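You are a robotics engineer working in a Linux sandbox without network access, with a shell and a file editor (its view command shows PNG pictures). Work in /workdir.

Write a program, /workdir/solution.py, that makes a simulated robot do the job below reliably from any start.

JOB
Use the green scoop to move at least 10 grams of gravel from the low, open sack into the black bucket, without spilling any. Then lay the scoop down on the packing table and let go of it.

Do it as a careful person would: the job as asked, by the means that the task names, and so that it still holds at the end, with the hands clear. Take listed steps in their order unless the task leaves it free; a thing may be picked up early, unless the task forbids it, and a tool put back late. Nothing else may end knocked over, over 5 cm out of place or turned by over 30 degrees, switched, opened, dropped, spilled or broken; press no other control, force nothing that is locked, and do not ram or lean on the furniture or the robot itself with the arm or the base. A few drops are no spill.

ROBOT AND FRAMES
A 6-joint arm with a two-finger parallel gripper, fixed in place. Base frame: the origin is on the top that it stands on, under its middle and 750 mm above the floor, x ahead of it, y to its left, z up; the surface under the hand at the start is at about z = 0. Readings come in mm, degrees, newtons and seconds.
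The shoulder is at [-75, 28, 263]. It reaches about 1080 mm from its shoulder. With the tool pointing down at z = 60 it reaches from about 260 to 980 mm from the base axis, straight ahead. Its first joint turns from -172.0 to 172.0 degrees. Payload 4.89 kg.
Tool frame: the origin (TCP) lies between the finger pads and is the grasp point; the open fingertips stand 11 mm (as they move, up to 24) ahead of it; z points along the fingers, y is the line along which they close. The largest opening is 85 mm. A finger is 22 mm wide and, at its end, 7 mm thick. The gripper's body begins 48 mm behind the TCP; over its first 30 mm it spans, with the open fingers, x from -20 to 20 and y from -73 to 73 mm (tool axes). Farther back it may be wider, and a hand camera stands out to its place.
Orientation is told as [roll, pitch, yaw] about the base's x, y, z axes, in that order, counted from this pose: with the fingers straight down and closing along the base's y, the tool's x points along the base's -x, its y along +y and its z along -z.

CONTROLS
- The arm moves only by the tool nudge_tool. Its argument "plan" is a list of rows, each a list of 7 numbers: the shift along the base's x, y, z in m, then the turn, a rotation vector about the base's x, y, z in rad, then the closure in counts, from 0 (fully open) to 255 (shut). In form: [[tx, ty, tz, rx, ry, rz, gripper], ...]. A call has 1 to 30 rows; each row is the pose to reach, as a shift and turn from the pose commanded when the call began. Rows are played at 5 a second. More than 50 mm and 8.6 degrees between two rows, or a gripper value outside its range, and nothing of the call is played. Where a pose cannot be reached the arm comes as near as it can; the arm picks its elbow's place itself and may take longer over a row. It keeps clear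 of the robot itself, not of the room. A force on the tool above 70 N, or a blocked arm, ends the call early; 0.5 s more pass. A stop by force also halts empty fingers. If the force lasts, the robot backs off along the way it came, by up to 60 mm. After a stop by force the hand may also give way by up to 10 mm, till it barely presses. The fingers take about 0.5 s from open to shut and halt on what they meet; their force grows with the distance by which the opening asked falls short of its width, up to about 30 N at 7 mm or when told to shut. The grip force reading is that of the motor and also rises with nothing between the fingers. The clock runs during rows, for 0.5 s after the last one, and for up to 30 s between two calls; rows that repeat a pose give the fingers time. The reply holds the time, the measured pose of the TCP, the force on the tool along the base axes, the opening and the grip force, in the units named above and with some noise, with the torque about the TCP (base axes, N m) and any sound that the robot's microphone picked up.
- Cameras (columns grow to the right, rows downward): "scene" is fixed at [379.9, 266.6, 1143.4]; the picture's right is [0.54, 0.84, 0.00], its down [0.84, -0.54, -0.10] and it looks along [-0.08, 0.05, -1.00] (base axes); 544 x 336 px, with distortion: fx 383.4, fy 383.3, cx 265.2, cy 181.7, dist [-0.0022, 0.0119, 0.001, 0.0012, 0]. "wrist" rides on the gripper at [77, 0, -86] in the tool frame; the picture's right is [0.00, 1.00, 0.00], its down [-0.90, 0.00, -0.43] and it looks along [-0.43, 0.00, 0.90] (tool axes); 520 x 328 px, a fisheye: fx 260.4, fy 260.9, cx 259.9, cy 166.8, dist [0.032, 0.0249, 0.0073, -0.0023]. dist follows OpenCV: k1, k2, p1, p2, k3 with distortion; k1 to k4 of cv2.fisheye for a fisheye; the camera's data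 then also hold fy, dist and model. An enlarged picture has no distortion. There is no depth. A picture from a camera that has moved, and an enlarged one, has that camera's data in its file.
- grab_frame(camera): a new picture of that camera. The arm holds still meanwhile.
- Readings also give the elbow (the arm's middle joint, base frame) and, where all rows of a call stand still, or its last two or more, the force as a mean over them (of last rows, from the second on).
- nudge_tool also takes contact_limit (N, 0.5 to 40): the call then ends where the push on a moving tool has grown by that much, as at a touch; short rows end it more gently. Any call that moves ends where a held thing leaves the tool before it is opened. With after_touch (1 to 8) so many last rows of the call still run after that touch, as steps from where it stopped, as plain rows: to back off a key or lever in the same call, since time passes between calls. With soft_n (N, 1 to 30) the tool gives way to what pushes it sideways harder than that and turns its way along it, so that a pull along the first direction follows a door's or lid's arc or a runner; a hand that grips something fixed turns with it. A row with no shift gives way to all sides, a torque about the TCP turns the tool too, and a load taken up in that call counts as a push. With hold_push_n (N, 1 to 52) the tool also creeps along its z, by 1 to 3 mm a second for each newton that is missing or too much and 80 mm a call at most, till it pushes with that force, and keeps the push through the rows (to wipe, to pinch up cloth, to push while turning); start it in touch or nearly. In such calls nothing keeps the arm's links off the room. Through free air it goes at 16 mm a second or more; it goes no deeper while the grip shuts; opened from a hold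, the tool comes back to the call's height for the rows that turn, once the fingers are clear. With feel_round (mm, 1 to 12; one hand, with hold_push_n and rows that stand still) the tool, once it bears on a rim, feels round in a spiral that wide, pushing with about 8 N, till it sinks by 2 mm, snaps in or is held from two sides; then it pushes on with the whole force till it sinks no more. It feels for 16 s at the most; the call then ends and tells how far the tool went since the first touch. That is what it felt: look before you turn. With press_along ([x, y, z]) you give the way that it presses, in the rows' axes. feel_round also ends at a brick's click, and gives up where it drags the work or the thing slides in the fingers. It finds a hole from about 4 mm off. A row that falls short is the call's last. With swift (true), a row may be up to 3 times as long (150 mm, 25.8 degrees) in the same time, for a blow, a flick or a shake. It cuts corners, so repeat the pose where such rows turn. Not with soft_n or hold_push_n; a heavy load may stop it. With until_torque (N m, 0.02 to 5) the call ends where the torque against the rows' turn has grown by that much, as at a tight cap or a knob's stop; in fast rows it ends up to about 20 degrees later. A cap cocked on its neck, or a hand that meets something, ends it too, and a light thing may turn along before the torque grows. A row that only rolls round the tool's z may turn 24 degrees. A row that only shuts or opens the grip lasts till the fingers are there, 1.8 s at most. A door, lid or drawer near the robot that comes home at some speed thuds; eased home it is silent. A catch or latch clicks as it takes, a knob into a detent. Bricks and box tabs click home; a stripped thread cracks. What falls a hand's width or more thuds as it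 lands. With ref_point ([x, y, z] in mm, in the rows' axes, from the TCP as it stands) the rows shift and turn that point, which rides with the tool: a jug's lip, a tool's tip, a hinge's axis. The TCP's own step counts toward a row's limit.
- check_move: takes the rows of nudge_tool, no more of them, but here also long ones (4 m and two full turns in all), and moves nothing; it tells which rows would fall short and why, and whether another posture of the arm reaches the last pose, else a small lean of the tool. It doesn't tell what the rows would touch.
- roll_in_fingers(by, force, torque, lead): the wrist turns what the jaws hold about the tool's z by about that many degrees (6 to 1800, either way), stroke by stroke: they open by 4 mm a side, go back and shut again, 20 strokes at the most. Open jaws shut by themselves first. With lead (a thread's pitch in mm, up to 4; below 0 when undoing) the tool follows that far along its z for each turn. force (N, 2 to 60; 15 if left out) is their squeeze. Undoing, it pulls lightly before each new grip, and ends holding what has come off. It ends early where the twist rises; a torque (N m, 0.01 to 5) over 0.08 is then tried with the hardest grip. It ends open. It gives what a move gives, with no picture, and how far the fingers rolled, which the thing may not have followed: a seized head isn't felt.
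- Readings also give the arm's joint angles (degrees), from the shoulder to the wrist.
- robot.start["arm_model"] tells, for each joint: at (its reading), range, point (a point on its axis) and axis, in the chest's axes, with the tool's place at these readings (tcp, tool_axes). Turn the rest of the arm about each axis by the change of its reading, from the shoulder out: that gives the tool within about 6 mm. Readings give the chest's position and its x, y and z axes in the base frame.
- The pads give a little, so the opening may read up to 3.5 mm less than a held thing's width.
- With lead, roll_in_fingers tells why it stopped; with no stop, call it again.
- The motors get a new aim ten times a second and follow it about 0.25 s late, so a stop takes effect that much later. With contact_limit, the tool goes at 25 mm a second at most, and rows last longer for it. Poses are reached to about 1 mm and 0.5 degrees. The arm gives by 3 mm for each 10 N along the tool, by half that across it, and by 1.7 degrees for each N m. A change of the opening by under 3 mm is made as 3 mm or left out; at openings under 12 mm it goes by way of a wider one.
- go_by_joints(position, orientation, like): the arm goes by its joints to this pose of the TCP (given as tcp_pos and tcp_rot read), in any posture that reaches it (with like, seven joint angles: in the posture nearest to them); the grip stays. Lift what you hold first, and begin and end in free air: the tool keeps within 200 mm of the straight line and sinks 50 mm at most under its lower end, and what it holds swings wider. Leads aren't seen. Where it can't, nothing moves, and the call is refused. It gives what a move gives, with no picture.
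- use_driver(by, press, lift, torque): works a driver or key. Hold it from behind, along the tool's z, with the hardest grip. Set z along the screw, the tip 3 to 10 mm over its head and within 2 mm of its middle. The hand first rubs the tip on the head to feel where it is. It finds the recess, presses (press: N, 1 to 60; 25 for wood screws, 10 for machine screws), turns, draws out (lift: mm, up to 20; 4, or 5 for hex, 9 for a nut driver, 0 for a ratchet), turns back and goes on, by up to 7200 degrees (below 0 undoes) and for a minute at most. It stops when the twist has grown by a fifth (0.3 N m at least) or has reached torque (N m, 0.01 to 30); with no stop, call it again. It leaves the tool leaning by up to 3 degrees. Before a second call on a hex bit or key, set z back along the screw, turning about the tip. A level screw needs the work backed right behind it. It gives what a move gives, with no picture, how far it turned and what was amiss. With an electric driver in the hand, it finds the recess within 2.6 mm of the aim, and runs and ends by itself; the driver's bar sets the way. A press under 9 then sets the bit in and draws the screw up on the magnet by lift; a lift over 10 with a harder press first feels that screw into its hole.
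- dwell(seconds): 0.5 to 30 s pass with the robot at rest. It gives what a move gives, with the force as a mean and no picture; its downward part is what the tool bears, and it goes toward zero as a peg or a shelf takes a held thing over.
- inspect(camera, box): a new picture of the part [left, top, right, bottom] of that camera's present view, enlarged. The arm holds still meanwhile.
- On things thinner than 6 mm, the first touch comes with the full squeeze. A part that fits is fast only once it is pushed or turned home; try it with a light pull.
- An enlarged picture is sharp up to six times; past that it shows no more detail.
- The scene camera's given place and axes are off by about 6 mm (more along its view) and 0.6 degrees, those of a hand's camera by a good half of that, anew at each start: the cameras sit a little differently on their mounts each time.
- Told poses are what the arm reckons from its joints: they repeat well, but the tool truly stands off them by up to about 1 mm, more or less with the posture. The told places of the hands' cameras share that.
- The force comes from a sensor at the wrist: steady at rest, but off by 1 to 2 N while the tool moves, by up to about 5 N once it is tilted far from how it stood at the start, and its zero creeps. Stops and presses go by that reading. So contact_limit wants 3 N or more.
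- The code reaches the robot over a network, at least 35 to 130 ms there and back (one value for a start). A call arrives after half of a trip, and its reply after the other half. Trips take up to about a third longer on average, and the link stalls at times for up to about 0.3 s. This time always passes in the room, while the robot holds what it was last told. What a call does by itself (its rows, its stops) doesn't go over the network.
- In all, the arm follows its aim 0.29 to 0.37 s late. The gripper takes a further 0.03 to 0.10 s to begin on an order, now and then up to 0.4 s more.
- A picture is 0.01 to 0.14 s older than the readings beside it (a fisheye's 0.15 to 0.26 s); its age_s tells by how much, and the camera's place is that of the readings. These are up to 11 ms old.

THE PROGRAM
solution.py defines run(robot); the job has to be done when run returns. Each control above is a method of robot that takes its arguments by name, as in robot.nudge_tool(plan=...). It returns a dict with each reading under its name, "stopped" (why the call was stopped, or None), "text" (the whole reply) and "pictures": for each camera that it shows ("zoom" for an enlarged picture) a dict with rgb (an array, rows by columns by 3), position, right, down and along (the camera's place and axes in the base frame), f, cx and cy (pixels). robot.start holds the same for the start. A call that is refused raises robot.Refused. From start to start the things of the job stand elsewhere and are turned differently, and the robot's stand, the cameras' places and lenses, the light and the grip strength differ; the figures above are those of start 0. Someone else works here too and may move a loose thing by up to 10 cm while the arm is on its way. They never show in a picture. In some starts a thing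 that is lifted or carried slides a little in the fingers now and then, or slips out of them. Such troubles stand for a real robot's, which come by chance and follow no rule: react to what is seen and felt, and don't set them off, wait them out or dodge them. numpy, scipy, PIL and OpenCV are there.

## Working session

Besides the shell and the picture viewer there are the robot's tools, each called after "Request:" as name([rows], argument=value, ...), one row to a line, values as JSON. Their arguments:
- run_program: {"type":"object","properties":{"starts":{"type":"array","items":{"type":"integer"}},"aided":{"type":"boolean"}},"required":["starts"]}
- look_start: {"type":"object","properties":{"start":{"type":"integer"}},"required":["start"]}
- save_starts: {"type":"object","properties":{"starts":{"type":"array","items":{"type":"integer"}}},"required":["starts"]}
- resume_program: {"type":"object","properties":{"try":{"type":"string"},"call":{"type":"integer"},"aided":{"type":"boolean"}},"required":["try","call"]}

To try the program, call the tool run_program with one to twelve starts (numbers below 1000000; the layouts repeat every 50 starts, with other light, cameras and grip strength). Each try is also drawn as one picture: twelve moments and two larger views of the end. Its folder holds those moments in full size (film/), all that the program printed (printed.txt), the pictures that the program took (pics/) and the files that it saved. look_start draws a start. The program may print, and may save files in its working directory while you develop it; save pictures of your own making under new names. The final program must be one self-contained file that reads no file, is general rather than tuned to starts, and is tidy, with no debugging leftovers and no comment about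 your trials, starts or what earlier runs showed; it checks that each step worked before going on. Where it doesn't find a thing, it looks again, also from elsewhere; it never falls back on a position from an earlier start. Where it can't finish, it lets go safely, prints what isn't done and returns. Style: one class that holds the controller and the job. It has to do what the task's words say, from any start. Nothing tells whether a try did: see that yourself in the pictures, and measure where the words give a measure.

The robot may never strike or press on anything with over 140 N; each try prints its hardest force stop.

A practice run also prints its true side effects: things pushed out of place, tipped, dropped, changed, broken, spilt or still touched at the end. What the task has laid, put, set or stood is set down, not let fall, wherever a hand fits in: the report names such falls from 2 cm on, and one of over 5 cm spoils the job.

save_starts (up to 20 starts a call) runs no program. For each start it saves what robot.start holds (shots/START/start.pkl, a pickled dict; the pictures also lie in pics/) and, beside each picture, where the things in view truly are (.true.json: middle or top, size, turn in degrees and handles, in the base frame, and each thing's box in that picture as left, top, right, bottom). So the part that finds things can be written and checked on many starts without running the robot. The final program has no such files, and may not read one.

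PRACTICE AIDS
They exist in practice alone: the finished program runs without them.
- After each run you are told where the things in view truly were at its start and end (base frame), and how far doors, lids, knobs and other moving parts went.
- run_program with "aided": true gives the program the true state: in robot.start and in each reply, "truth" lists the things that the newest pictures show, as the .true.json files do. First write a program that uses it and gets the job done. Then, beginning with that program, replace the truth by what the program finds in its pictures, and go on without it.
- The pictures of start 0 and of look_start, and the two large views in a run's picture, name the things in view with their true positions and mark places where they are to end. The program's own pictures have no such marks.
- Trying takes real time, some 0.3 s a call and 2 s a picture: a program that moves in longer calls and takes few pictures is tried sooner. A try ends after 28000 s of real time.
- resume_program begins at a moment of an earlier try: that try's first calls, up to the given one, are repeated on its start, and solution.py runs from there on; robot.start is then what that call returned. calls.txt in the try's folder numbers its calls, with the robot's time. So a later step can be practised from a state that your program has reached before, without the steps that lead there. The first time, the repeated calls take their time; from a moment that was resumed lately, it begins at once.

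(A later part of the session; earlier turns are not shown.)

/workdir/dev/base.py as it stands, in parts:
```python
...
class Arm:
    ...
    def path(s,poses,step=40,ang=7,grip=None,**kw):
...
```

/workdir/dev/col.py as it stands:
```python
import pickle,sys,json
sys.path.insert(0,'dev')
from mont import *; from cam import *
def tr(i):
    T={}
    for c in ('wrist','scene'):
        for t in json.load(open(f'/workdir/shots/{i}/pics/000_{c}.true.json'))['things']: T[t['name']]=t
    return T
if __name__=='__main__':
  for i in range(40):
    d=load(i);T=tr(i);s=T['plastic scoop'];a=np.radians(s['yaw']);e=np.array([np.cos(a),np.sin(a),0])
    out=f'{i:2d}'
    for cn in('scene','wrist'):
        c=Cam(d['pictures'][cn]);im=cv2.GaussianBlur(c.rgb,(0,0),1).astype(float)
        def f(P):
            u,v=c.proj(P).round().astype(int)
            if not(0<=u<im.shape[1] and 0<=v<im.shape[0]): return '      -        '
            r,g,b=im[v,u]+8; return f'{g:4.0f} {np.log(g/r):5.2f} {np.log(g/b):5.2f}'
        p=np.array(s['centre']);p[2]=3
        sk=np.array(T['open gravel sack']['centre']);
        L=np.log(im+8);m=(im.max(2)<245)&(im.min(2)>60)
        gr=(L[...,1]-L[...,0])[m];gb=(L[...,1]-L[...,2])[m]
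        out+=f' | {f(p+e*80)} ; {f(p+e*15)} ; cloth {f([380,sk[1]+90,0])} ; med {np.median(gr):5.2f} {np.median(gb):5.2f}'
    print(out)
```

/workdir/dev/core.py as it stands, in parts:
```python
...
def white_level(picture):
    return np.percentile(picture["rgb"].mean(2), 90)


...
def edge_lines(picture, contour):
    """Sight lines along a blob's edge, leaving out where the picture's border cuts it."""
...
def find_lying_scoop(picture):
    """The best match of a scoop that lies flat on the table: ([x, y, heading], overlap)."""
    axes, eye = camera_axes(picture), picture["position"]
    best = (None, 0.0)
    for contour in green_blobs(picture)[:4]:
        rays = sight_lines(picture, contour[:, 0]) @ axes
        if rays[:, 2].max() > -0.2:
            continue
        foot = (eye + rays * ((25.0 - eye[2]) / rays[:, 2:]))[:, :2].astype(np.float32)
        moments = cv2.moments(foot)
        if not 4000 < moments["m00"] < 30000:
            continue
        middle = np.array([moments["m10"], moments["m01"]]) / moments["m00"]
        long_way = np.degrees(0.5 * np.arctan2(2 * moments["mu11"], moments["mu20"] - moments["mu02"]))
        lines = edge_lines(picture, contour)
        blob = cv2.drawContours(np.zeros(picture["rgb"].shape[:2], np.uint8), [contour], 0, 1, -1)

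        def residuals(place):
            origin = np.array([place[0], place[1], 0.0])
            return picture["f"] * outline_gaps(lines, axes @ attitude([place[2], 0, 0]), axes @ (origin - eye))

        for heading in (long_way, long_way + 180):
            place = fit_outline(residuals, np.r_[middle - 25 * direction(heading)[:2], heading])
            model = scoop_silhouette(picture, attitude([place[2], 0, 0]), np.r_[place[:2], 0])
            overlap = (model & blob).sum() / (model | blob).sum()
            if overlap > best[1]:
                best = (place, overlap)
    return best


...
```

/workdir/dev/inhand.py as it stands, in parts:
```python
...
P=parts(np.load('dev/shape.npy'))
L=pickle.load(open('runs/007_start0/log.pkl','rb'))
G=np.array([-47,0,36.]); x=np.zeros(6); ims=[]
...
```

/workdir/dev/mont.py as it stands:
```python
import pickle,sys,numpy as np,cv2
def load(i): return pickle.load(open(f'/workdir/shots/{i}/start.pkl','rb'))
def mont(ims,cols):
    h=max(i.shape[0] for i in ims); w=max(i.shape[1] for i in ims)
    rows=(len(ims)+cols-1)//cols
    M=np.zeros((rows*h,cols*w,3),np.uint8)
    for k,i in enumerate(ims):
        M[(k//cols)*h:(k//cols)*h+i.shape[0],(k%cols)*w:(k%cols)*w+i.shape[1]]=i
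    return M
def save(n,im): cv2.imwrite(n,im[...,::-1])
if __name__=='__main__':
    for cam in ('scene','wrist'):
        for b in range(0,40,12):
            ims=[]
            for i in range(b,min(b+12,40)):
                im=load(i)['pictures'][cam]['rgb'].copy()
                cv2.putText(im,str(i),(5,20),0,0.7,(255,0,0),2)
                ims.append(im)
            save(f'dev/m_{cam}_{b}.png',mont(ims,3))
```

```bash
        here = self.pose()
        way = self.crossing(raised(here, max(here[2], height)), raised(goal, max(goal[2], height)))
        self.move([*way, goal], speed)

    def reachable(self, poses):
        """Whether the robot, which also keeps clear of itself, can follow these poses."""
        return "short" not in self.robot.check_move(plan=self.rows(np.array(poses)))["text"]

    def set_fingers(self, closure):
        self.closure = closure
        self.play(np.tile(self.pose(), (4, 1)))

    def look(self, camera):
        return self.robot.grab_frame(camera=camera)["pictures"][camera]

    def view_pose(self, target, height, heading, pitch, above_axis=8.0):
        """The pose at this height that shows the target just above the wrist picture's middle."""
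        tool = attitude([heading, pitch, 0]) @ self.mount
        sight = tool @ self.camera_turn.T @ [0, -np.sin(np.radians(above_axis)), np.cos(np.radians(above_axis))]
        offset = tool @ self.camera_place
        eye = target + sight * (height + offset[2] - target[2]) / sight[2]
        return np.r_[eye - offset, heading, pitch, 0]

    # ------------------------------------------------------------------ finding things

    def find_bucket(self, pictures, least_score=0.4):
        """Update the bucket's place from the pictures; False if they don't show it."""
        centre, half = ((100, 0), 900) if self.bucket is None else (self.bucket, 300)
        grid = level_grid(centre, half, 3, BUCKET_HEIGHT - 2)
        score = np.max([bucket_scores(picture, grid, 3) for picture in pictures], 0)
        if score.max() >= least_score:
            self.bucket = grid[peak(score)]
        return score.max() >= least_score

    def find_scoop(self, picture, least_overlap):
        """Update the lying scoop's place from the picture; False if it doesn't show it."""
        place, overlap = find_lying_scoop(picture)
        if overlap >= least_overlap:
            self.scoop = place
        return overlap >= least_overlap

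    def inspect_sack(self, guess):
        """Measure the sack's mouth from two places in front of it."""
        heading = bearing(self.base - guess)
        pose = self.view_pose(guess, LOOK_HEIGHT - 20, heading, 10)
        pictures = []
        for shift in (-40, 40):
            self.travel(pose + np.r_[shift * direction(heading + 90), 0, 0, 0], LOOK_HEIGHT - 20, FAST)
            pictures.append(self.look("wrist"))
        return measure_mouth(pictures, guess, self.base)

    def lookouts(self):
        """Where to look from: here first, then from places on an arc round the base."""
        yield
        first = bearing(self.position - self.base)
        for swing in (45, -45, 90, -90, 0):
            azimuth = np.clip(first + swing, -60, 130)
            place = self.base + 400 * direction(azimuth)
            self.travel(np.r_[place[:2], 450, azimuth + 180, 0, 0], 450, FAST)
            yield

    def survey(self):
        """Find the sack and the bucket."""
        tried = []
        for _ in self.lookouts():
            pictures = [self.look("scene"), self.look("wrist")]
            self.find_bucket(pictures)
            found = [candidate for picture in pictures for candidate in gravel_candidates(picture)]
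            for _, guess in sorted(found, key=lambda candidate: -candidate[0]):
                near_bucket = self.bucket is not None and np.linalg.norm(guess - self.bucket) < 650
                if self.sack is None and near_bucket and all(np.linalg.norm(guess - t) > 40 for t in tried):
                    tried.append(guess)
                    self.sack = self.inspect_sack(guess)
            if self.sack is not None:
                return
        raise RuntimeError("the sack or the bucket was not found")

    def search_scoop(self):
        """Find the scoop and stop where the wrist camera shows it well."""
        for _ in self.lookouts():
            for camera in ("scene", "wrist"):
                if self.find_scoop(self.look(camera), 0.55):
                    middle = np.r_[self.scoop[:2], 20]
                    self.travel(self.view_pose(middle, LOOK_HEIGHT - 50, bearing(self.base - middle), -20),
                                LOOK_HEIGHT - 50, FAST)
                    picture = self.look("wrist")
                    if self.find_scoop(picture, 0.7):
                        self.find_bucket([picture]) or self.find_bucket([self.look("scene")])
                        return
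        raise RuntimeError("the scoop was not found lying on the table")

    # ------------------------------------------------------------------ taking the scoop

    def way_down(self, pose):
        """Poses from carrying height down to a low pose, giving the bucket's rim a wide berth."""
        away = np.r_[direction(bearing(pose[:3] - self.bucket)), 0, 0, 0]
        best = None
        for berth in (0, 20, 40):
            way = np.array([raised(pose, CARRY_HEIGHT) + berth * away, raised(pose, pose[2] + 130) + berth * away,
                            raised(pose, pose[2] + 60) + 0.6 * berth * away, raised(pose, pose[2] + 25), pose])
            room = self.clearance(np.vstack([np.linspace(a, b, 5) for a, b in zip(way, way[1:])]))
            if best is None or min(room, 25) > min(best[0], 25) + 2:
                best = (room, way)
        return best

    def plan_grip(self):
        """The way down to the handle, with the hand leaning back so that it sees the bowl."""
        heading = self.scoop[2]
        place = np.r_[self.scoop[:2], 0] + attitude([heading, 0, 0]) @ GRIP_POINT
        plans = []
        for lean in (25, 18, 10, 0):
            for skew in (0, -4, 4, -8, 8):
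                room, way = self.way_down(np.r_[place, heading + skew, -lean, 0])
                plans.append((min(room, 20) + 0.3 * lean - abs(skew), room, way))
        for _, room, way in sorted(plans, key=lambda plan: -plan[0]):
            if room > -5 and self.reachable([*self.crossing(self.pose(), way[0]), *way]):
                return way
        raise RuntimeError("the scoop's handle is out of reach")

    def approach_handle(self):
        """Come down to the handle, looking again on the way; False if the scoop is not there."""
        way = self.plan_grip()
        self.closure = HALF_OPEN
        self.travel(way[1], CARRY_HEIGHT, FAST)
        for stage in (2, 3, 4):
            before = self.scoop
            if not self.find_scoop(self.look("wrist"), 0.7):
                return False
            shift, turn = self.scoop[:2] - before[:2], wrapped(self.scoop[2] - before[2])
            if np.linalg.norm(shift) > 12 or abs(turn) > 5:
                return False
            way[:, :2] += shift + GRIP_POINT[0] * (direction(self.scoop[2]) - direction(before[2]))[:2]
            if self.follow([way[stage]], GENTLE, **({"contact_limit": 12} if stage > 2 else {})):
                return False
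        return True

    def fit_held_scoop(self, picture):
        """How the scoop has slid and turned since it was gripped, and how well that fits."""
        blobs = green_blobs(picture)
        if not blobs:
            return self.slip, 0.0
        lines = edge_lines(picture, blobs[0])

        def gaps(slip):
            turn = self.camera_turn @ self.first_mount.T @ attitude(slip[3:])
            shift = -self.camera_turn @ self.camera_place - turn @ (GRIP_POINT + slip[:3])
            return picture["f"] * outline_gaps(lines, turn, shift)

        slip = fit_outline(lambda s: np.r_[gaps(s), s / [20, 3, 10, 2, 20, 2]], self.slip)
        return slip, np.mean(np.abs(gaps(slip)) < 2)

    def holding(self):
        return HANDLE_OPENINGS[0] < self.reading["opening"] < HANDLE_OPENINGS[1]

    def close_on_handle(self):
        """Grip, and note the view of the scoop while it still lies flat; False if it sits badly."""
        self.set_fingers(SHUT)
        self.first_mount = attitude([self.pose()[3], 0, 0]).T @ self.rotation
        self.slip = np.zeros(6)
        self.slip, quality = self.fit_held_scoop(self.look("wrist"))
        self.first_slip = self.slip
        if not self.holding() or quality < 0.4 or (np.abs(self.slip) > [14, 8, 12, 6, 6, 8]).any():
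            return False
        self.mount, self.grip_point = self.first_mount, GRIP_POINT
        return True

    def let_go(self):
        """Open the fingers and lift the hand clear."""
        self.mount, self.grip_point = HAND_DOWN, None
        self.set_fingers(HALF_OPEN)
        here = self.pose()
        if here[2] < CARRY_HEIGHT - 140:
            self.move(self.way_down(here)[1][-2::-1], STEADY)

    def track_scoop(self):
        """Look how the scoop sits in the fingers now. Returns the picture and how far its lip slid."""
        picture = self.look("wrist")
        slip, quality = self.fit_held_scoop(picture)
        if not self.holding() or quality < 0.25:
            raise RuntimeError("the scoop has left the fingers")
        before = self.mount.T @ (LIP - self.grip_point)
        self.slip = slip
        change = slip - self.first_slip
        self.mount, self.grip_point = attitude(change[3:]).T @ self.first_mount, GRIP_POINT + change[:3]
        return picture, np.linalg.norm(self.mount.T @ (LIP - self.grip_point) - before)

    def take_scoop(self):
        for _ in range(5):
            self.search_scoop()
            if self.approach_handle() and self.close_on_handle():
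                way = self.way_down(self.pose())[1]
                self.move(way[-2:-4:-1], GENTLE)
                self.track_scoop()
                self.move(self.way_down(raised(self.pose(), way[-1, 2]))[1][1::-1], STEADY)
                return
            self.let_go()
        raise RuntimeError("the scoop could not be gripped")

    def lip_pose(self, lip, heading, pitch):
        """The pose that puts the scoop's lip at this point."""
        return np.r_[lip + attitude([heading, pitch, 0]) @ (self.grip_point - LIP), heading, pitch, 0]


def run(robot):
    GravelJob(robot).run()
E
cat > dev/dbg.py <<'E'

import pickle,time
np.set_printoptions(precision=1,suppress=True,linewidth=200)
def truth(r,n='plastic scoop'):
    for t in r.get('truth',[]) or []:
        if t['name']==n: return t['centre'],t['yaw'],t['tilt']
def brief(r): return ' '.join(str(r[k]) for k in ('t','tcp_pos','tcp_rot','wrist_force','wrist_torque','opening','grasp_force'))
class Dbg(GravelJob):
    log=[]
    def look(s,camera):
        r=s.robot.grab_frame(camera=camera); s.tr=r
        s.log.append(dict(pic=r['pictures'][camera],truth=r.get('truth'),reading={k:v for k,v in s.reading.items() if k not in('pictures','truth')},state={k:v for k,v in s.__dict__.items() if k not in('robot','reading','tr')},tag=getattr(s,'tag','')))
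        return r['pictures'][camera]
    def play(s,poses,**o):
        t=super().play(poses,**o)
        if t: print('TROUBLE',t,brief(s.reading))
        else:
            j=s.solve_arm(poses[-1])[0][0]; e=np.abs(j-np.delete(s.reading['joint angles'],2)).max()
            if e>2.5: print('JOINTS',j,s.reading['joint angles'])
        if 'heard' in s.reading['text']: print('HEARD',s.reading['t'],[l for l in s.reading['text'].split('\n') if 'heard' in l])
        return t
    def dump(s): pickle.dump(s.log,open('log.pkl','wb'))
E
cat > dev/x1.py <<'E'
def run(robot):
    j=Dbg(robot)
    try:
        r=robot.check_move(plan=[[0,0,.01,0,0,0,0]]); print(r)
        r=robot.check_move(plan=[[0,0,.01,0,0,0,0],[-j.position[0]/1000+.1,-j.position[1]/1000+.12,-.3,0,0,0,0]]); print(r)
        j.survey(); print(j.sack,j.bucket)
        j.take_scoop(); print(j.scoop,j.bucket,j.first_slip,j.slip,brief(j.reading))
        h=j.sack['back']+55; c=j.sack['centre']; e=direction(h)
        L=lambda s,z,p: j.lip_pose(c+s*e+z*UP,h,p)
        j.travel(L(-30,60,30),CARRY_HEIGHT,STEADY)
        for k,(s,z,p) in enumerate([(-30,12,30),(-15,-5,30),(0,-16,30),(15,-19,28),(30,-20,24),(36,-16,16),(38,-4,8),(38,20,0),(38,55,-10),(34,95,-20),(28,115,-25),(22,135,-30),(16,150,-35)]):
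            j.tag=f'dig{k}'
            j.move([L(s,z,p)],CREEP if k<9 else GENTLE); _,d=j.track_scoop(); print(k,brief(j.reading),j.slip-j.first_slip,round(d,1),truth(j.tr),round(j.clearance(j.pose())))
    finally: j.dump()
E
cat dev/core.py dev/dbg.py dev/x1.py > solution.py; python3 - <<'E'
import sys,pickle,time; sys.path.insert(0,'dev')
from core import *
from col import tr,load
class R: pass
np.set_printoptions(precision=1,suppress=True,linewidth=200)
for i in range(40):
    r=R(); r.start=load(i); j=GravelJob(r); T=tr(i)['plastic scoop']
    out=f"{i} {np.abs(j.solve_arm(j.pose())[0][0]-np.delete(r.start['joint angles'],2)).max():.2f}"
    for c in('scene','wrist'):
        t=time.time(); p,o=find_lying_scoop(r.start['pictures'][c])
        out+=f" | {o:.2f} "+(str(np.r_[p[:2]-T['centre'][:2],wrapped(p[2]-T['yaw'])]) if p is not None else '-')+f' {time.time()-t:.1f}s'
        out+=' '+str([(round(float(s),3),g[:2].astype(int).tolist()) for s,g in gravel_candidates(r.start['pictures'][c])])
    print(out)
E
```

```text
0 0.08 | 0.96 [-9.6 -0.2 -0.5] 0.4s [(0.13, [577, 468])] | 0.97 [ 1.3  0.6 -0.5] 0.2s [(0.08, [559, 456])]
1 0.06 | 0.95 [ 27.9 -12.   -0.5] 0.3s [(0.116, [604, 447])] | 0.25 [ 493.  -384.1   22.4] 0.1s [(0.112, [580, 447])]
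2 0.09 | 0.92 [-5.3 15.1 -1. ] 0.2s [(0.123, [589, 537])] | 0.96 [-6.9 -2.6 -0.5] 0.1s []
3 0.02 | 0.97 [-3.6 19.8  0.7] 0.2s [(0.129, [577, 489])] | 0.97 [-4.  -7.9  1.1] 0.2s [(0.067, [580, 456])]
4 0.06 | 0.96 [-7.9  4.5 -0. ] 0.1s [(0.12, [580, 420])] | 0.45 [ 559.9 -260.3  -82.7] 0.2s [(0.094, [583, 420])]
5 0.12 | 0.94 [-8.3 -1.1  0.4] 0.2s [(0.117, [583, 471])] | 0.68 [ 581.8 -394.4   57.4] 0.2s [(0.095, [583, 447])]
6 0.11 | 0.94 [-20.5   3.7  -0.2] 0.2s [(0.063, [55, -486]), (0.124, [580, 423])] | 0.96 [-7.2 -3.  -1.3] 0.1s [(0.091, [577, 414])]
7 0.07 | 0.94 [8.1 4.8 0. ] 0.2s [(0.06, [67, -432]), (0.114, [583, 453])] | 0.91 [-12.3  -4.7   0.2] 0.1s []
8 0.02 | 0.94 [  2.2 -12.2   1. ] 0.2s [(0.102, [574, 399]), (0.045, [94, -363])] | 0.61 [ 671.6 -234.3  152.4] 0.1s [(0.11, [580, 468])]
9 0.11 | 0.91 [ -4.7 -11.5  -0.2] 0.1s [(0.132, [595, 438]), (0.046, [61, -360])] | 0.96 [-1.4 -3.1  0. ] 0.1s [(0.076, [583, 471])]
10 0.04 | 0.91 [ 7.7  5.7 -0.6] 0.1s [(0.126, [595, 510])] | 0.30 [ 594.  -349.4  116.4] 0.2s [(0.125, [580, 477])]
11 0.08 | 0.94 [-6.  -4.5  0.2] 0.1s [(0.125, [586, 417])] | 0.00 - 0.0s [(0.117, [577, 417])]
12 0.03 | 0.94 [ 3.1 -4.8  0. ] 0.2s [(0.116, [598, 456]), (0.044, [55, -348])] | 0.95 [-4.7 -2.8  0.4] 0.1s []
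13 0.05 | 0.94 [ 7.9 -0.6 -0.6] 0.2s [(0.129, [586, 399])] | 0.00 - 0.0s []
14 0.06 | 0.70 [11.3  3.5 -0.4] 0.3s [(0.114, [601, 468])] | 0.61 [ 582.5 -402.8  -86.9] 0.4s [(0.094, [580, 480])]
15 0.10 | 0.95 [-6.6 -6.5  0.2] 0.1s [(0.127, [583, 456])] | 0.71 [ 633.6 -209.   115.1] 0.2s [(0.116, [583, 444])]
16 0.07 | 0.96 [-17.2   7.9  -0.2] 0.2s [(0.114, [574, 471])] | 0.00 - 0.0s [(0.108, [571, 456])]
17 0.12 | 0.87 [-14.9  16.2  -0.3] 0.3s [(0.132, [574, 483])] | 0.95 [-3.9 -0.   0.6] 0.2s [(0.094, [589, 462])]
18 0.07 | 0.76 [ -5.5 -14.2  -1.3] 0.3s [(0.125, [592, 429])] | 0.94 [ 3.6 -1.3 -0.3] 0.1s [(0.101, [583, 447])]
19 0.02 | 0.79 [-16.   -8.9  -0.2] 0.3s [(0.126, [586, 438]), (0.052, [67, -381])] | 0.98 [ 1.4 -0.6  0.5] 0.3s []
20 0.08 | 0.94 [13.  -1.4  0.3] 0.1s [(0.129, [598, 423]), (0.068, [640, 207])] | 0.00 - 0.0s [(0.117, [583, 399])]
21 0.03 | 0.95 [-10.7  -0.9   0.2] 0.2s [(0.12, [583, 474])] | 0.66 [ 524.3 -440.9 -141.5] 0.2s [(0.124, [586, 444])]
22 0.06 | 0.95 [  9.6 -15.6   0. ] 0.1s [(0.121, [604, 450])] | 0.52 [ 443.4 -362.3 -164.8] 0.2s [(0.119, [583, 429])]
23 0.06 | 0.95 [-14.5  -9.6   0.2] 0.1s [(0.118, [574, 522])] | 0.54 [ 475.2 -352.5  -64.4] 0.2s [(0.119, [586, 522])]
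24 0.09 | 0.94 [ 8.8 -2.1 -0.4] 0.1s [(0.115, [595, 414])] | 0.52 [ 565.1 -425.7   59.9] 0.1s [(0.121, [583, 387])]
25 0.03 | 0.95 [-6.7 -1.4 -0.6] 0.2s [(0.118, [586, 525])] | 0.56 [ 595.5 -387.9   60.4] 0.1s [(0.077, [583, 471])]
26 0.08 | 0.75 [2.6 3.5 1.9] 0.1s [(0.114, [601, 498])] | 0.97 [-1.5  1.   0.4] 0.2s []
27 0.04 | 0.97 [-1.6  7.3  0.5] 0.1s [(0.124, [577, 528])] | 0.42 [ 629.9 -286.5   33.4] 0.1s [(0.104, [583, 528])]
28 0.07 | 0.95 [ 8.1 -6.2 -0.4] 0.4s [(0.114, [598, 474])] | 0.46 [ 557.8 -451.1  159.1] 0.1s [(0.131, [586, 468])]
29 0.05 | 0.96 [15.6 -7.8 -1.4] 0.1s [(0.123, [598, 462])] | 0.45 [ 569.2 -321.4 -150.2] 0.1s [(0.109, [583, 468])]
30 0.06 | 0.95 [  5.4 -16.2   1.1] 0.2s [(0.123, [589, 423])] | 0.41 [ 538.8 -349.8  -80.6] 0.2s [(0.096, [586, 339])]
31 0.05 | 0.98 [ 8.7 -2.2  0.1] 0.2s [(0.14, [598, 522])] | 0.49 [ 530.  -203.9  100. ] 0.1s [(0.1, [592, 513])]
32 0.07 | 0.93 [-2.6 -5.5  0.6] 0.4s [(0.12, [592, 426]), (0.053, [76, -402])] | 0.95 [-2.7  1.3 -0.4] 0.2s []
33 0.06 | 0.95 [-5.9 -5.8  0.2] 0.2s [(0.105, [577, 510])] | 0.49 [ 502.1 -372.8   37.8] 0.2s [(0.114, [577, 435])]
34 0.07 | 0.95 [ 1.  -5.  -0.1] 0.2s [(0.114, [601, 450])] | 0.17 [ 637.7 -392.6 -127.7] 0.1s [(0.131, [583, 417])]
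35 0.07 | 0.96 [ 9.3 -3.1  0.4] 0.2s [(0.115, [592, 522])] | 0.95 [-0.   1.4  1.4] 0.1s []
36 0.06 | 0.95 [ 0.   9.3 -0.2] 0.1s [(0.122, [595, 546])] | 0.00 - 0.0s [(0.136, [580, 516])]
37 0.04 | 0.72 [ 11.1 -18.4  -0.3] 0.1s [(0.059, [-239, -345]), (0.096, [670, -126])] | 0.97 [ 1.3 -0.2 -0.2] 0.1s []
38 0.07 | 0.97 [-1.4  1.7 -0.5] 0.1s [(0.116, [589, 525])] | 0.45 [ 586.4 -274.6 -169.6] 0.3s [(0.1, [577, 468])]
39 0.07 | 0.96 [-11.6 -18.5  -0.2] 0.3s [(0.129, [580, 495])] | 0.54 [ 608.7 -188.7  101.8] 0.2s [(0.1, [577, 498])]
```

```bash
cd /workdir && python3 - <<'E'
s=open('dev/core.py').read()
s=s.replace("""        lines = edge_lines(picture, contour)
        blob = cv2.drawContours(np.zeros(picture["rgb"].shape[:2], np.uint8), [contour], 0, 1, -1)
""","""        blob = cv2.drawContours(np.zeros(picture["rgb"].shape[:2], np.uint8), [contour], 0, 1, -1)
        if np.percentile(picture["rgb"][blob > 0, 1], 60) < 0.55 * white_level(picture):
            continue
        lines = edge_lines(picture, contour)
""")
open('dev/core.py','w').write(s)
E
python3 - <<'E'
import sys,pickle,time; sys.path.insert(0,'dev')
from core import *
from col import tr,load
out=[]
for i in range(40):
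    d=load(i); T=tr(i)['plastic scoop']
    for c in('scene','wrist'):
        p,o=find_lying_scoop(d['pictures'][c])
        if (p is None and c=='scene') or (p is not None and np.linalg.norm(p[:2]-T['centre'][:2])>40): print(i,c,o)
E
cat dev/core.py dev/dbg.py dev/x1.py > solution.py
```

```text
14 wrist 0.5933548227126209
39 wrist 0.5165373621886484
```

Request:
run_program(starts=[3], aided=true)

```text
start 3: the program ran to its end; ended at 78 s after 65 calls; force stops 0; side effects: scoop is still touched; picture: runs/008_start3/film.png
truly, at the start (base frame, mm): plastic scoop middle [59.0, 570.0, 21.0], turned -91.0 degrees; open gravel sack middle [566.0, 464.0, 68.0], turned -90.0 degrees; bucket middle [300.0, 310.0, 105.0], turned -90.0 degrees; packing table top top [294.0, -17.0, 0.0], turned -90.0 degrees; bucket handle middle [194.0, 310.0, 184.0], turned to 93.0 degrees (shut 93.0, open -93.0); right near flap middle [320.0, 786.0, 200.0], turned to 0.1 degrees (shut 90.0, open 0.0); right lower flap middle [366.0, 787.0, 197.0], turned to 0.0 degrees (shut 90.0, open 0.0)
truly, at the end (base frame, mm): plastic scoop middle [526.0, 373.0, 221.0], turned 53.0 degrees; open gravel sack middle [566.0, 464.0, 68.0], turned -90.0 degrees; bucket middle [300.0, 310.0, 105.0], turned -90.0 degrees; sack collar middle [659.0, 464.0, 166.0], its own corners [[567.0, 616.0, 131.0], [566.0, 314.0, 131.0], [694.0, 382.0, 226.0], [692.0, 564.0, 211.0]], 18% lying open; small glass tank middle [628.0, 228.0, 83.0], turned -90.0 degrees; small glass tank middle [640.0, 113.0, 83.0], turned -90.0 degrees; bucket handle middle [194.0, 310.0, 184.0], turned to 93.0 degrees (shut 93.0, open -93.0); polythene bag middle [410.0, 86.0, 35.0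]; polythene bag middle [406.0, 90.0, 28.0]; polythene bag middle [404.0, 86.0, 32.0]; polythene bag pack middle [407.0, 90.0, 20.0], turned -91.0 degrees; polythene bag pack middle [387.0, 103.0, 7.0], turned -91.0 degrees; plastic fern middle [535.0, 651.0, 21.0], turned -90.0 degrees; variegated plastic plant middle [572.0, 659.0, 34.0], turned -90.0 degrees; plastic grass plant middle [612.0, 656.0, 50.0], turned -90.0 degrees; plastic fern middle [654.0, 656.0, 56.0], turned -90.0 degrees
truly, parts that move: bucket handle turns from 93 (shut) to -93 (open) degrees: 93 at the start, 93 to 93 on the way, 93 at the end; right near flap turns from 90 (shut) to 0 (open) degrees: 0.1 at the start, 0.1 to 0.1 on the way, 0.1 at the end; right lower flap turns from 90 (shut) to 0 (open) degrees: 0 at the start, 0 to 0 on the way, 0 at the end; right upper flap turns from 90 (shut) to 0 (open) degrees: 0.4 at the start, 0.4 to 0.4 on the way, 0.4 at the end; right far flap turns from 90 (shut) to 0 (open) degrees: 0 at the start, 0 to 0 on the way, 0 at the end; box near wall turns from 0 (shut) to 90 (open) degrees: -0 at the start, -0 to -0 on the way, -0 at the end; tape roll turns from 0 (shut) to 360 (open) degrees: -0 at the start, -0 to -0 on the way, -0 at the end; left near flap turns from 90 (shut) to 0 (open) degrees: 0.1 at the start, 0.1 to 0.1 on the way, 0.1 at the end
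26.5]), 'back': np.float64(1.0483569517942626), 'half': array([104.1, 157.4])} [301. 333. 208.]
[ -9.7 554.5 -87.5] [298. 333. 208.] [-1.7 -2.9  0.8 -1.9 -3.1  0.7] [-1.9 -2.8  1.4 -1.8 -3.4  0.3] 38.8 [-11.8, 600.4, 310.0] [0.1, 25.2, 92.9] [0.5, -0.4, -1.2] [0.02, 0.06, -0.03] 35.3 33.2
0 52.4 [487.3, 321.1, 252.6] [-0.2, -5.3, -124.1] [0.0, 0.0, 0.0] [0.0, 0.01, 0.02] 35.3 32.6 [ 0.6 -0.3  3.1  0.1 -1.2 -1. ] 0.3 ([508.0, 348.0, 217.0], 54.0, 30) 39
1 54.8 [496.9, 334.5, 238.0] [-0.9, -5.8, -124.5] [-0.7, -0.5, 1.6] [0.06, -0.16, -0.02] 35.3 33.0 [ 0.4 -0.3  3.4  0.1 -1.8 -1.7] 1.7 ([517.0, 361.0, 202.0], 54.0, 30) 39
2 57.1 [505.5, 347.1, 227.8] [-1.1, -6.3, -124.5] [-0.9, -2.0, 2.8] [0.09, -0.11, -0.03] 35.3 33.2 [ 0.2 -0.3  3.3  0.1 -2.4 -1.5] 2.1 ([526.0, 374.0, 192.0], 54.0, 30) 44
3 59.1 [511.3, 356.1, 220.7] [-1.3, -5.6, -124.6] [-1.1, -3.4, 2.9] [0.05, -0.05, -0.09] 35.3 32.5 [ 0.1 -0.3  3.3  0.1 -2.5 -1.3] 0.2 ([532.0, 383.0, 185.0], 54.0, 29) 39
4 61.2 [515.0, 362.2, 209.6] [-1.0, -1.4, -124.5] [-0.9, -2.4, 2.4] [0.02, 0.06, -0.02] 35.3 33.0 [-0.3 -0.1  3.9  0.2 -3.  -0.9] 1.3 ([537.0, 391.0, 177.0], 54.0, 25) 39
5 63.4 [511.2, 356.3, 193.4] [-0.8, 5.9, -124.5] [-0.9, -2.4, 2.1] [-0.05, 0.12, -0.02] 35.3 32.8 [-0.6 -0.1  2.6 -0.  -2.2 -0. ] 1.3 ([535.0, 388.0, 165.0], 54.0, 18) 27
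6 65.7 [507.3, 349.7, 180.8] [-0.1, 14.8, -124.0] [0.7, -0.3, 0.4] [-0.06, 0.18, 0.01] 35.3 33.1 [-0.6 -0.1  2.  -0.1 -1.6 -0.1] 1.2 ([534.0, 385.0, 159.0], 54.0, 9) 16
7 68.0 [503.7, 344.0, 180.5] [0.0, 23.4, -124.1] [1.0, 0.9, 0.1] [-0.15, 0.19, 0.01] 35.3 32.9 [-0.7 -0.1  1.8  0.1 -1.4 -0.3] 0.5 ([532.0, 381.0, 166.0], 54.0, 1) 16
8 70.4 [501.5, 341.7, 185.5] [-0.2, 33.5, -124.2] [1.1, 0.6, -0.2] [-0.09, 0.18, 0.01] 35.3 32.2 [-0.6 -0.   1.2  0.1 -0.9 -0.4] 1.0 ([530.0, 381.0, 179.0], 54.0, 10) 13
9 72.5 [500.1, 339.9, 194.0] [-0.9, 44.1, -124.7] [1.5, 1.1, 0.2] [-0.15, 0.24, 0.03] 35.3 33.1 [-0.1 -0.1  1.7  0.2 -0.8 -1.2] 1.0 ([529.0, 379.0, 197.0], 54.0, 20) 11
10 74.3 [499.2, 337.6, 199.2] [-1.9, 49.3, -125.1] [1.4, 0.8, 0.0] [-0.11, 0.22, 0.05] 35.3 32.5 [-0.2 -0.2  2.3  0.3 -1.3 -0.8] 1.0 ([528.0, 376.0, 206.0], 54.0, 25) 11
11 76.2 [498.2, 335.5, 204.9] [-1.2, 53.8, -124.6] [1.8, 0.8, -0.4] [-0.07, 0.2, 0.08] 35.3 33.5 [ 0.3 -0.1  3.1  0.5 -1.6 -1.4] 0.5 ([526.0, 374.0, 216.0], 54.0, 30) 12
12 78.0 [497.9, 335.6, 206.5] [-2.7, 58.2, -125.9] [1.8, 0.8, -0.3] [-0.05, 0.2, 0.09] 35.3 32.5 [ 0.5 -0.   3.6  0.4 -1.8 -0.7] 0.1 ([526.0, 373.0, 221.0], 53.0, 34) 10
```

```bash
cd /workdir; head -4 runs/008_start3/printed.txt | cut -c1-900; cat > dev/show.py <<'E'
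import sys,pickle,glob; sys.path.insert(0,'/workdir/dev')
from mont import *
run=glob.glob(f'/workdir/runs/{sys.argv[1]}*')[0]
L=pickle.load(open(run+'/log.pkl','rb'))
if len(sys.argv)==2:
    print(' '.join(f"{i}:{l['tag']}:{'w' if l['pic'].get('model')=='fisheye' else 's'}" for i,l in enumerate(L)))
else:
    idx=[int(a) for a in sys.argv[2].split(',')]; ims=[]
    for i in idx:
        im=L[i]['pic']['rgb'].copy(); cv2.putText(im,f"{i} {L[i]['tag']}",(5,20),0,0.6,(255,0,0),2); ims.append(im)
    M=mont(ims,int(sys.argv[3]) if len(sys.argv)>3 else 3)
    if len(sys.argv)>4: M=cv2.resize(M,None,fx=float(sys.argv[4]),fy=float(sys.argv[4]),interpolation=cv2.INTER_AREA)
    save('/workdir/dev/a.png',M)
E
python3 dev/show.py 008; python3 dev/show.py 008 2,5,-15,-13,-10,-7,-5,-3,-1
```

```text
{'stopped': None, 'text': 'every row is in reach', 'every row is in reach': '', 'truth': [{'name': 'plastic scoop', 'centre': [59.0, 570.0, 21.0], 'size': [253.0, 82.0, 43.0], 'yaw': -91.0, 'tilt': 0, 'foot_top_z': [-1.0, 44.0], 'handles': [[60.0, 631.0, 37.0]]}, {'name': 'open gravel sack', 'centre': [566.0, 464.0, 68.0], 'size': [361.0, 275.0, 135.0], 'yaw': -90.0, 'tilt': 0, 'foot_top_z': [0.0, 135.0]}, {'name': 'bucket', 'centre': [300.0, 310.0, 105.0], 'size': [220.0, 217.0, 210.0], 'yaw': -90.0, 'tilt': 0, 'foot_top_z': [0.0, 210.0]}, {'name': 'packing table top', 'top': [294.0, -17.0, 0.0], 'size': [1425.0, 828.0], 'yaw': -90.0}, {'name': 'bucket handle', 'centre': [194.0, 310.0, 184.0], 'handles': [[184.0, 310.0, 184.0]], 'moves': 'turns', 'axis': [0.0, -1.0, 0.0], 'pivot': [300.0, 310.0, 190.0], 'now': 93.0, 'shut_open': [93.0, -93.0]}, {'name': 'right near flap', 'centre': [320
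{'stopped': None, 'text': "would fall short: row 2 (row 2: the arm would meet the robot's body; short by 363.0 mm and 0.0 degrees; no clear posture reaches the last pose from here)", 'would fall short': "row 2 (row 2: the arm would meet the robot's body; short by 363.0 mm and 0.0 degrees; no clear posture reaches the last pose from here)", 'truth': [{'name': 'plastic scoop', 'centre': [59.0, 570.0, 21.0], 'size': [253.0, 82.0, 43.0], 'yaw': -91.0, 'tilt': 0, 'foot_top_z': [-1.0, 44.0], 'handles': [[60.0, 631.0, 37.0]]}, {'name': 'open gravel sack', 'centre': [566.0, 464.0, 68.0], 'size': [361.0, 275.0, 135.0], 'yaw': -90.0, 'tilt': 0, 'foot_top_z': [0.0, 135.0]}, {'name': 'bucket', 'centre': [300.0, 310.0, 105.0], 'size': [220.0, 217.0, 210.0], 'yaw': -90.0, 'tilt': 0, 'foot_top_z': [0.0, 210.0]}, {'name': 'packing table top', 'top': [294.0, -17.0, 0.0], 'size': [1425.0, 828.0], 'yaw': -
{'centre': array([578.6, 455.6, 126.5]), 'back': np.float64(1.0483569517942626), 'half': array([104.1, 157.4])} [301. 333. 208.]
[ -9.7 554.5 -87.5] [298. 333. 208.] [-1.7 -2.9  0.8 -1.9 -3.1  0.7] [-1.9 -2.8  1.4 -1.8 -3.4  0.3] 38.8 [-11.8, 600.4, 310.0] [0.1, 25.2, 92.9] [0.5, -0.4, -1.2] [0.02, 0.06, -0.03] 35.3 33.2
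0::s 1::w 2::w 3::w 4::s 5::w 6::s 7::w 8::w 9::s 10::w 11::w 12::s 13::w 14::w 15::w 16::w 17::w 18:dig0:w 19:dig1:w 20:dig2:w 21:dig3:w 22:dig4:w 23:dig5:w 24:dig6:w 25:dig7:w 26:dig8:w 27:dig9:w 28:dig10:w 29:dig11:w 30:dig12:w
```

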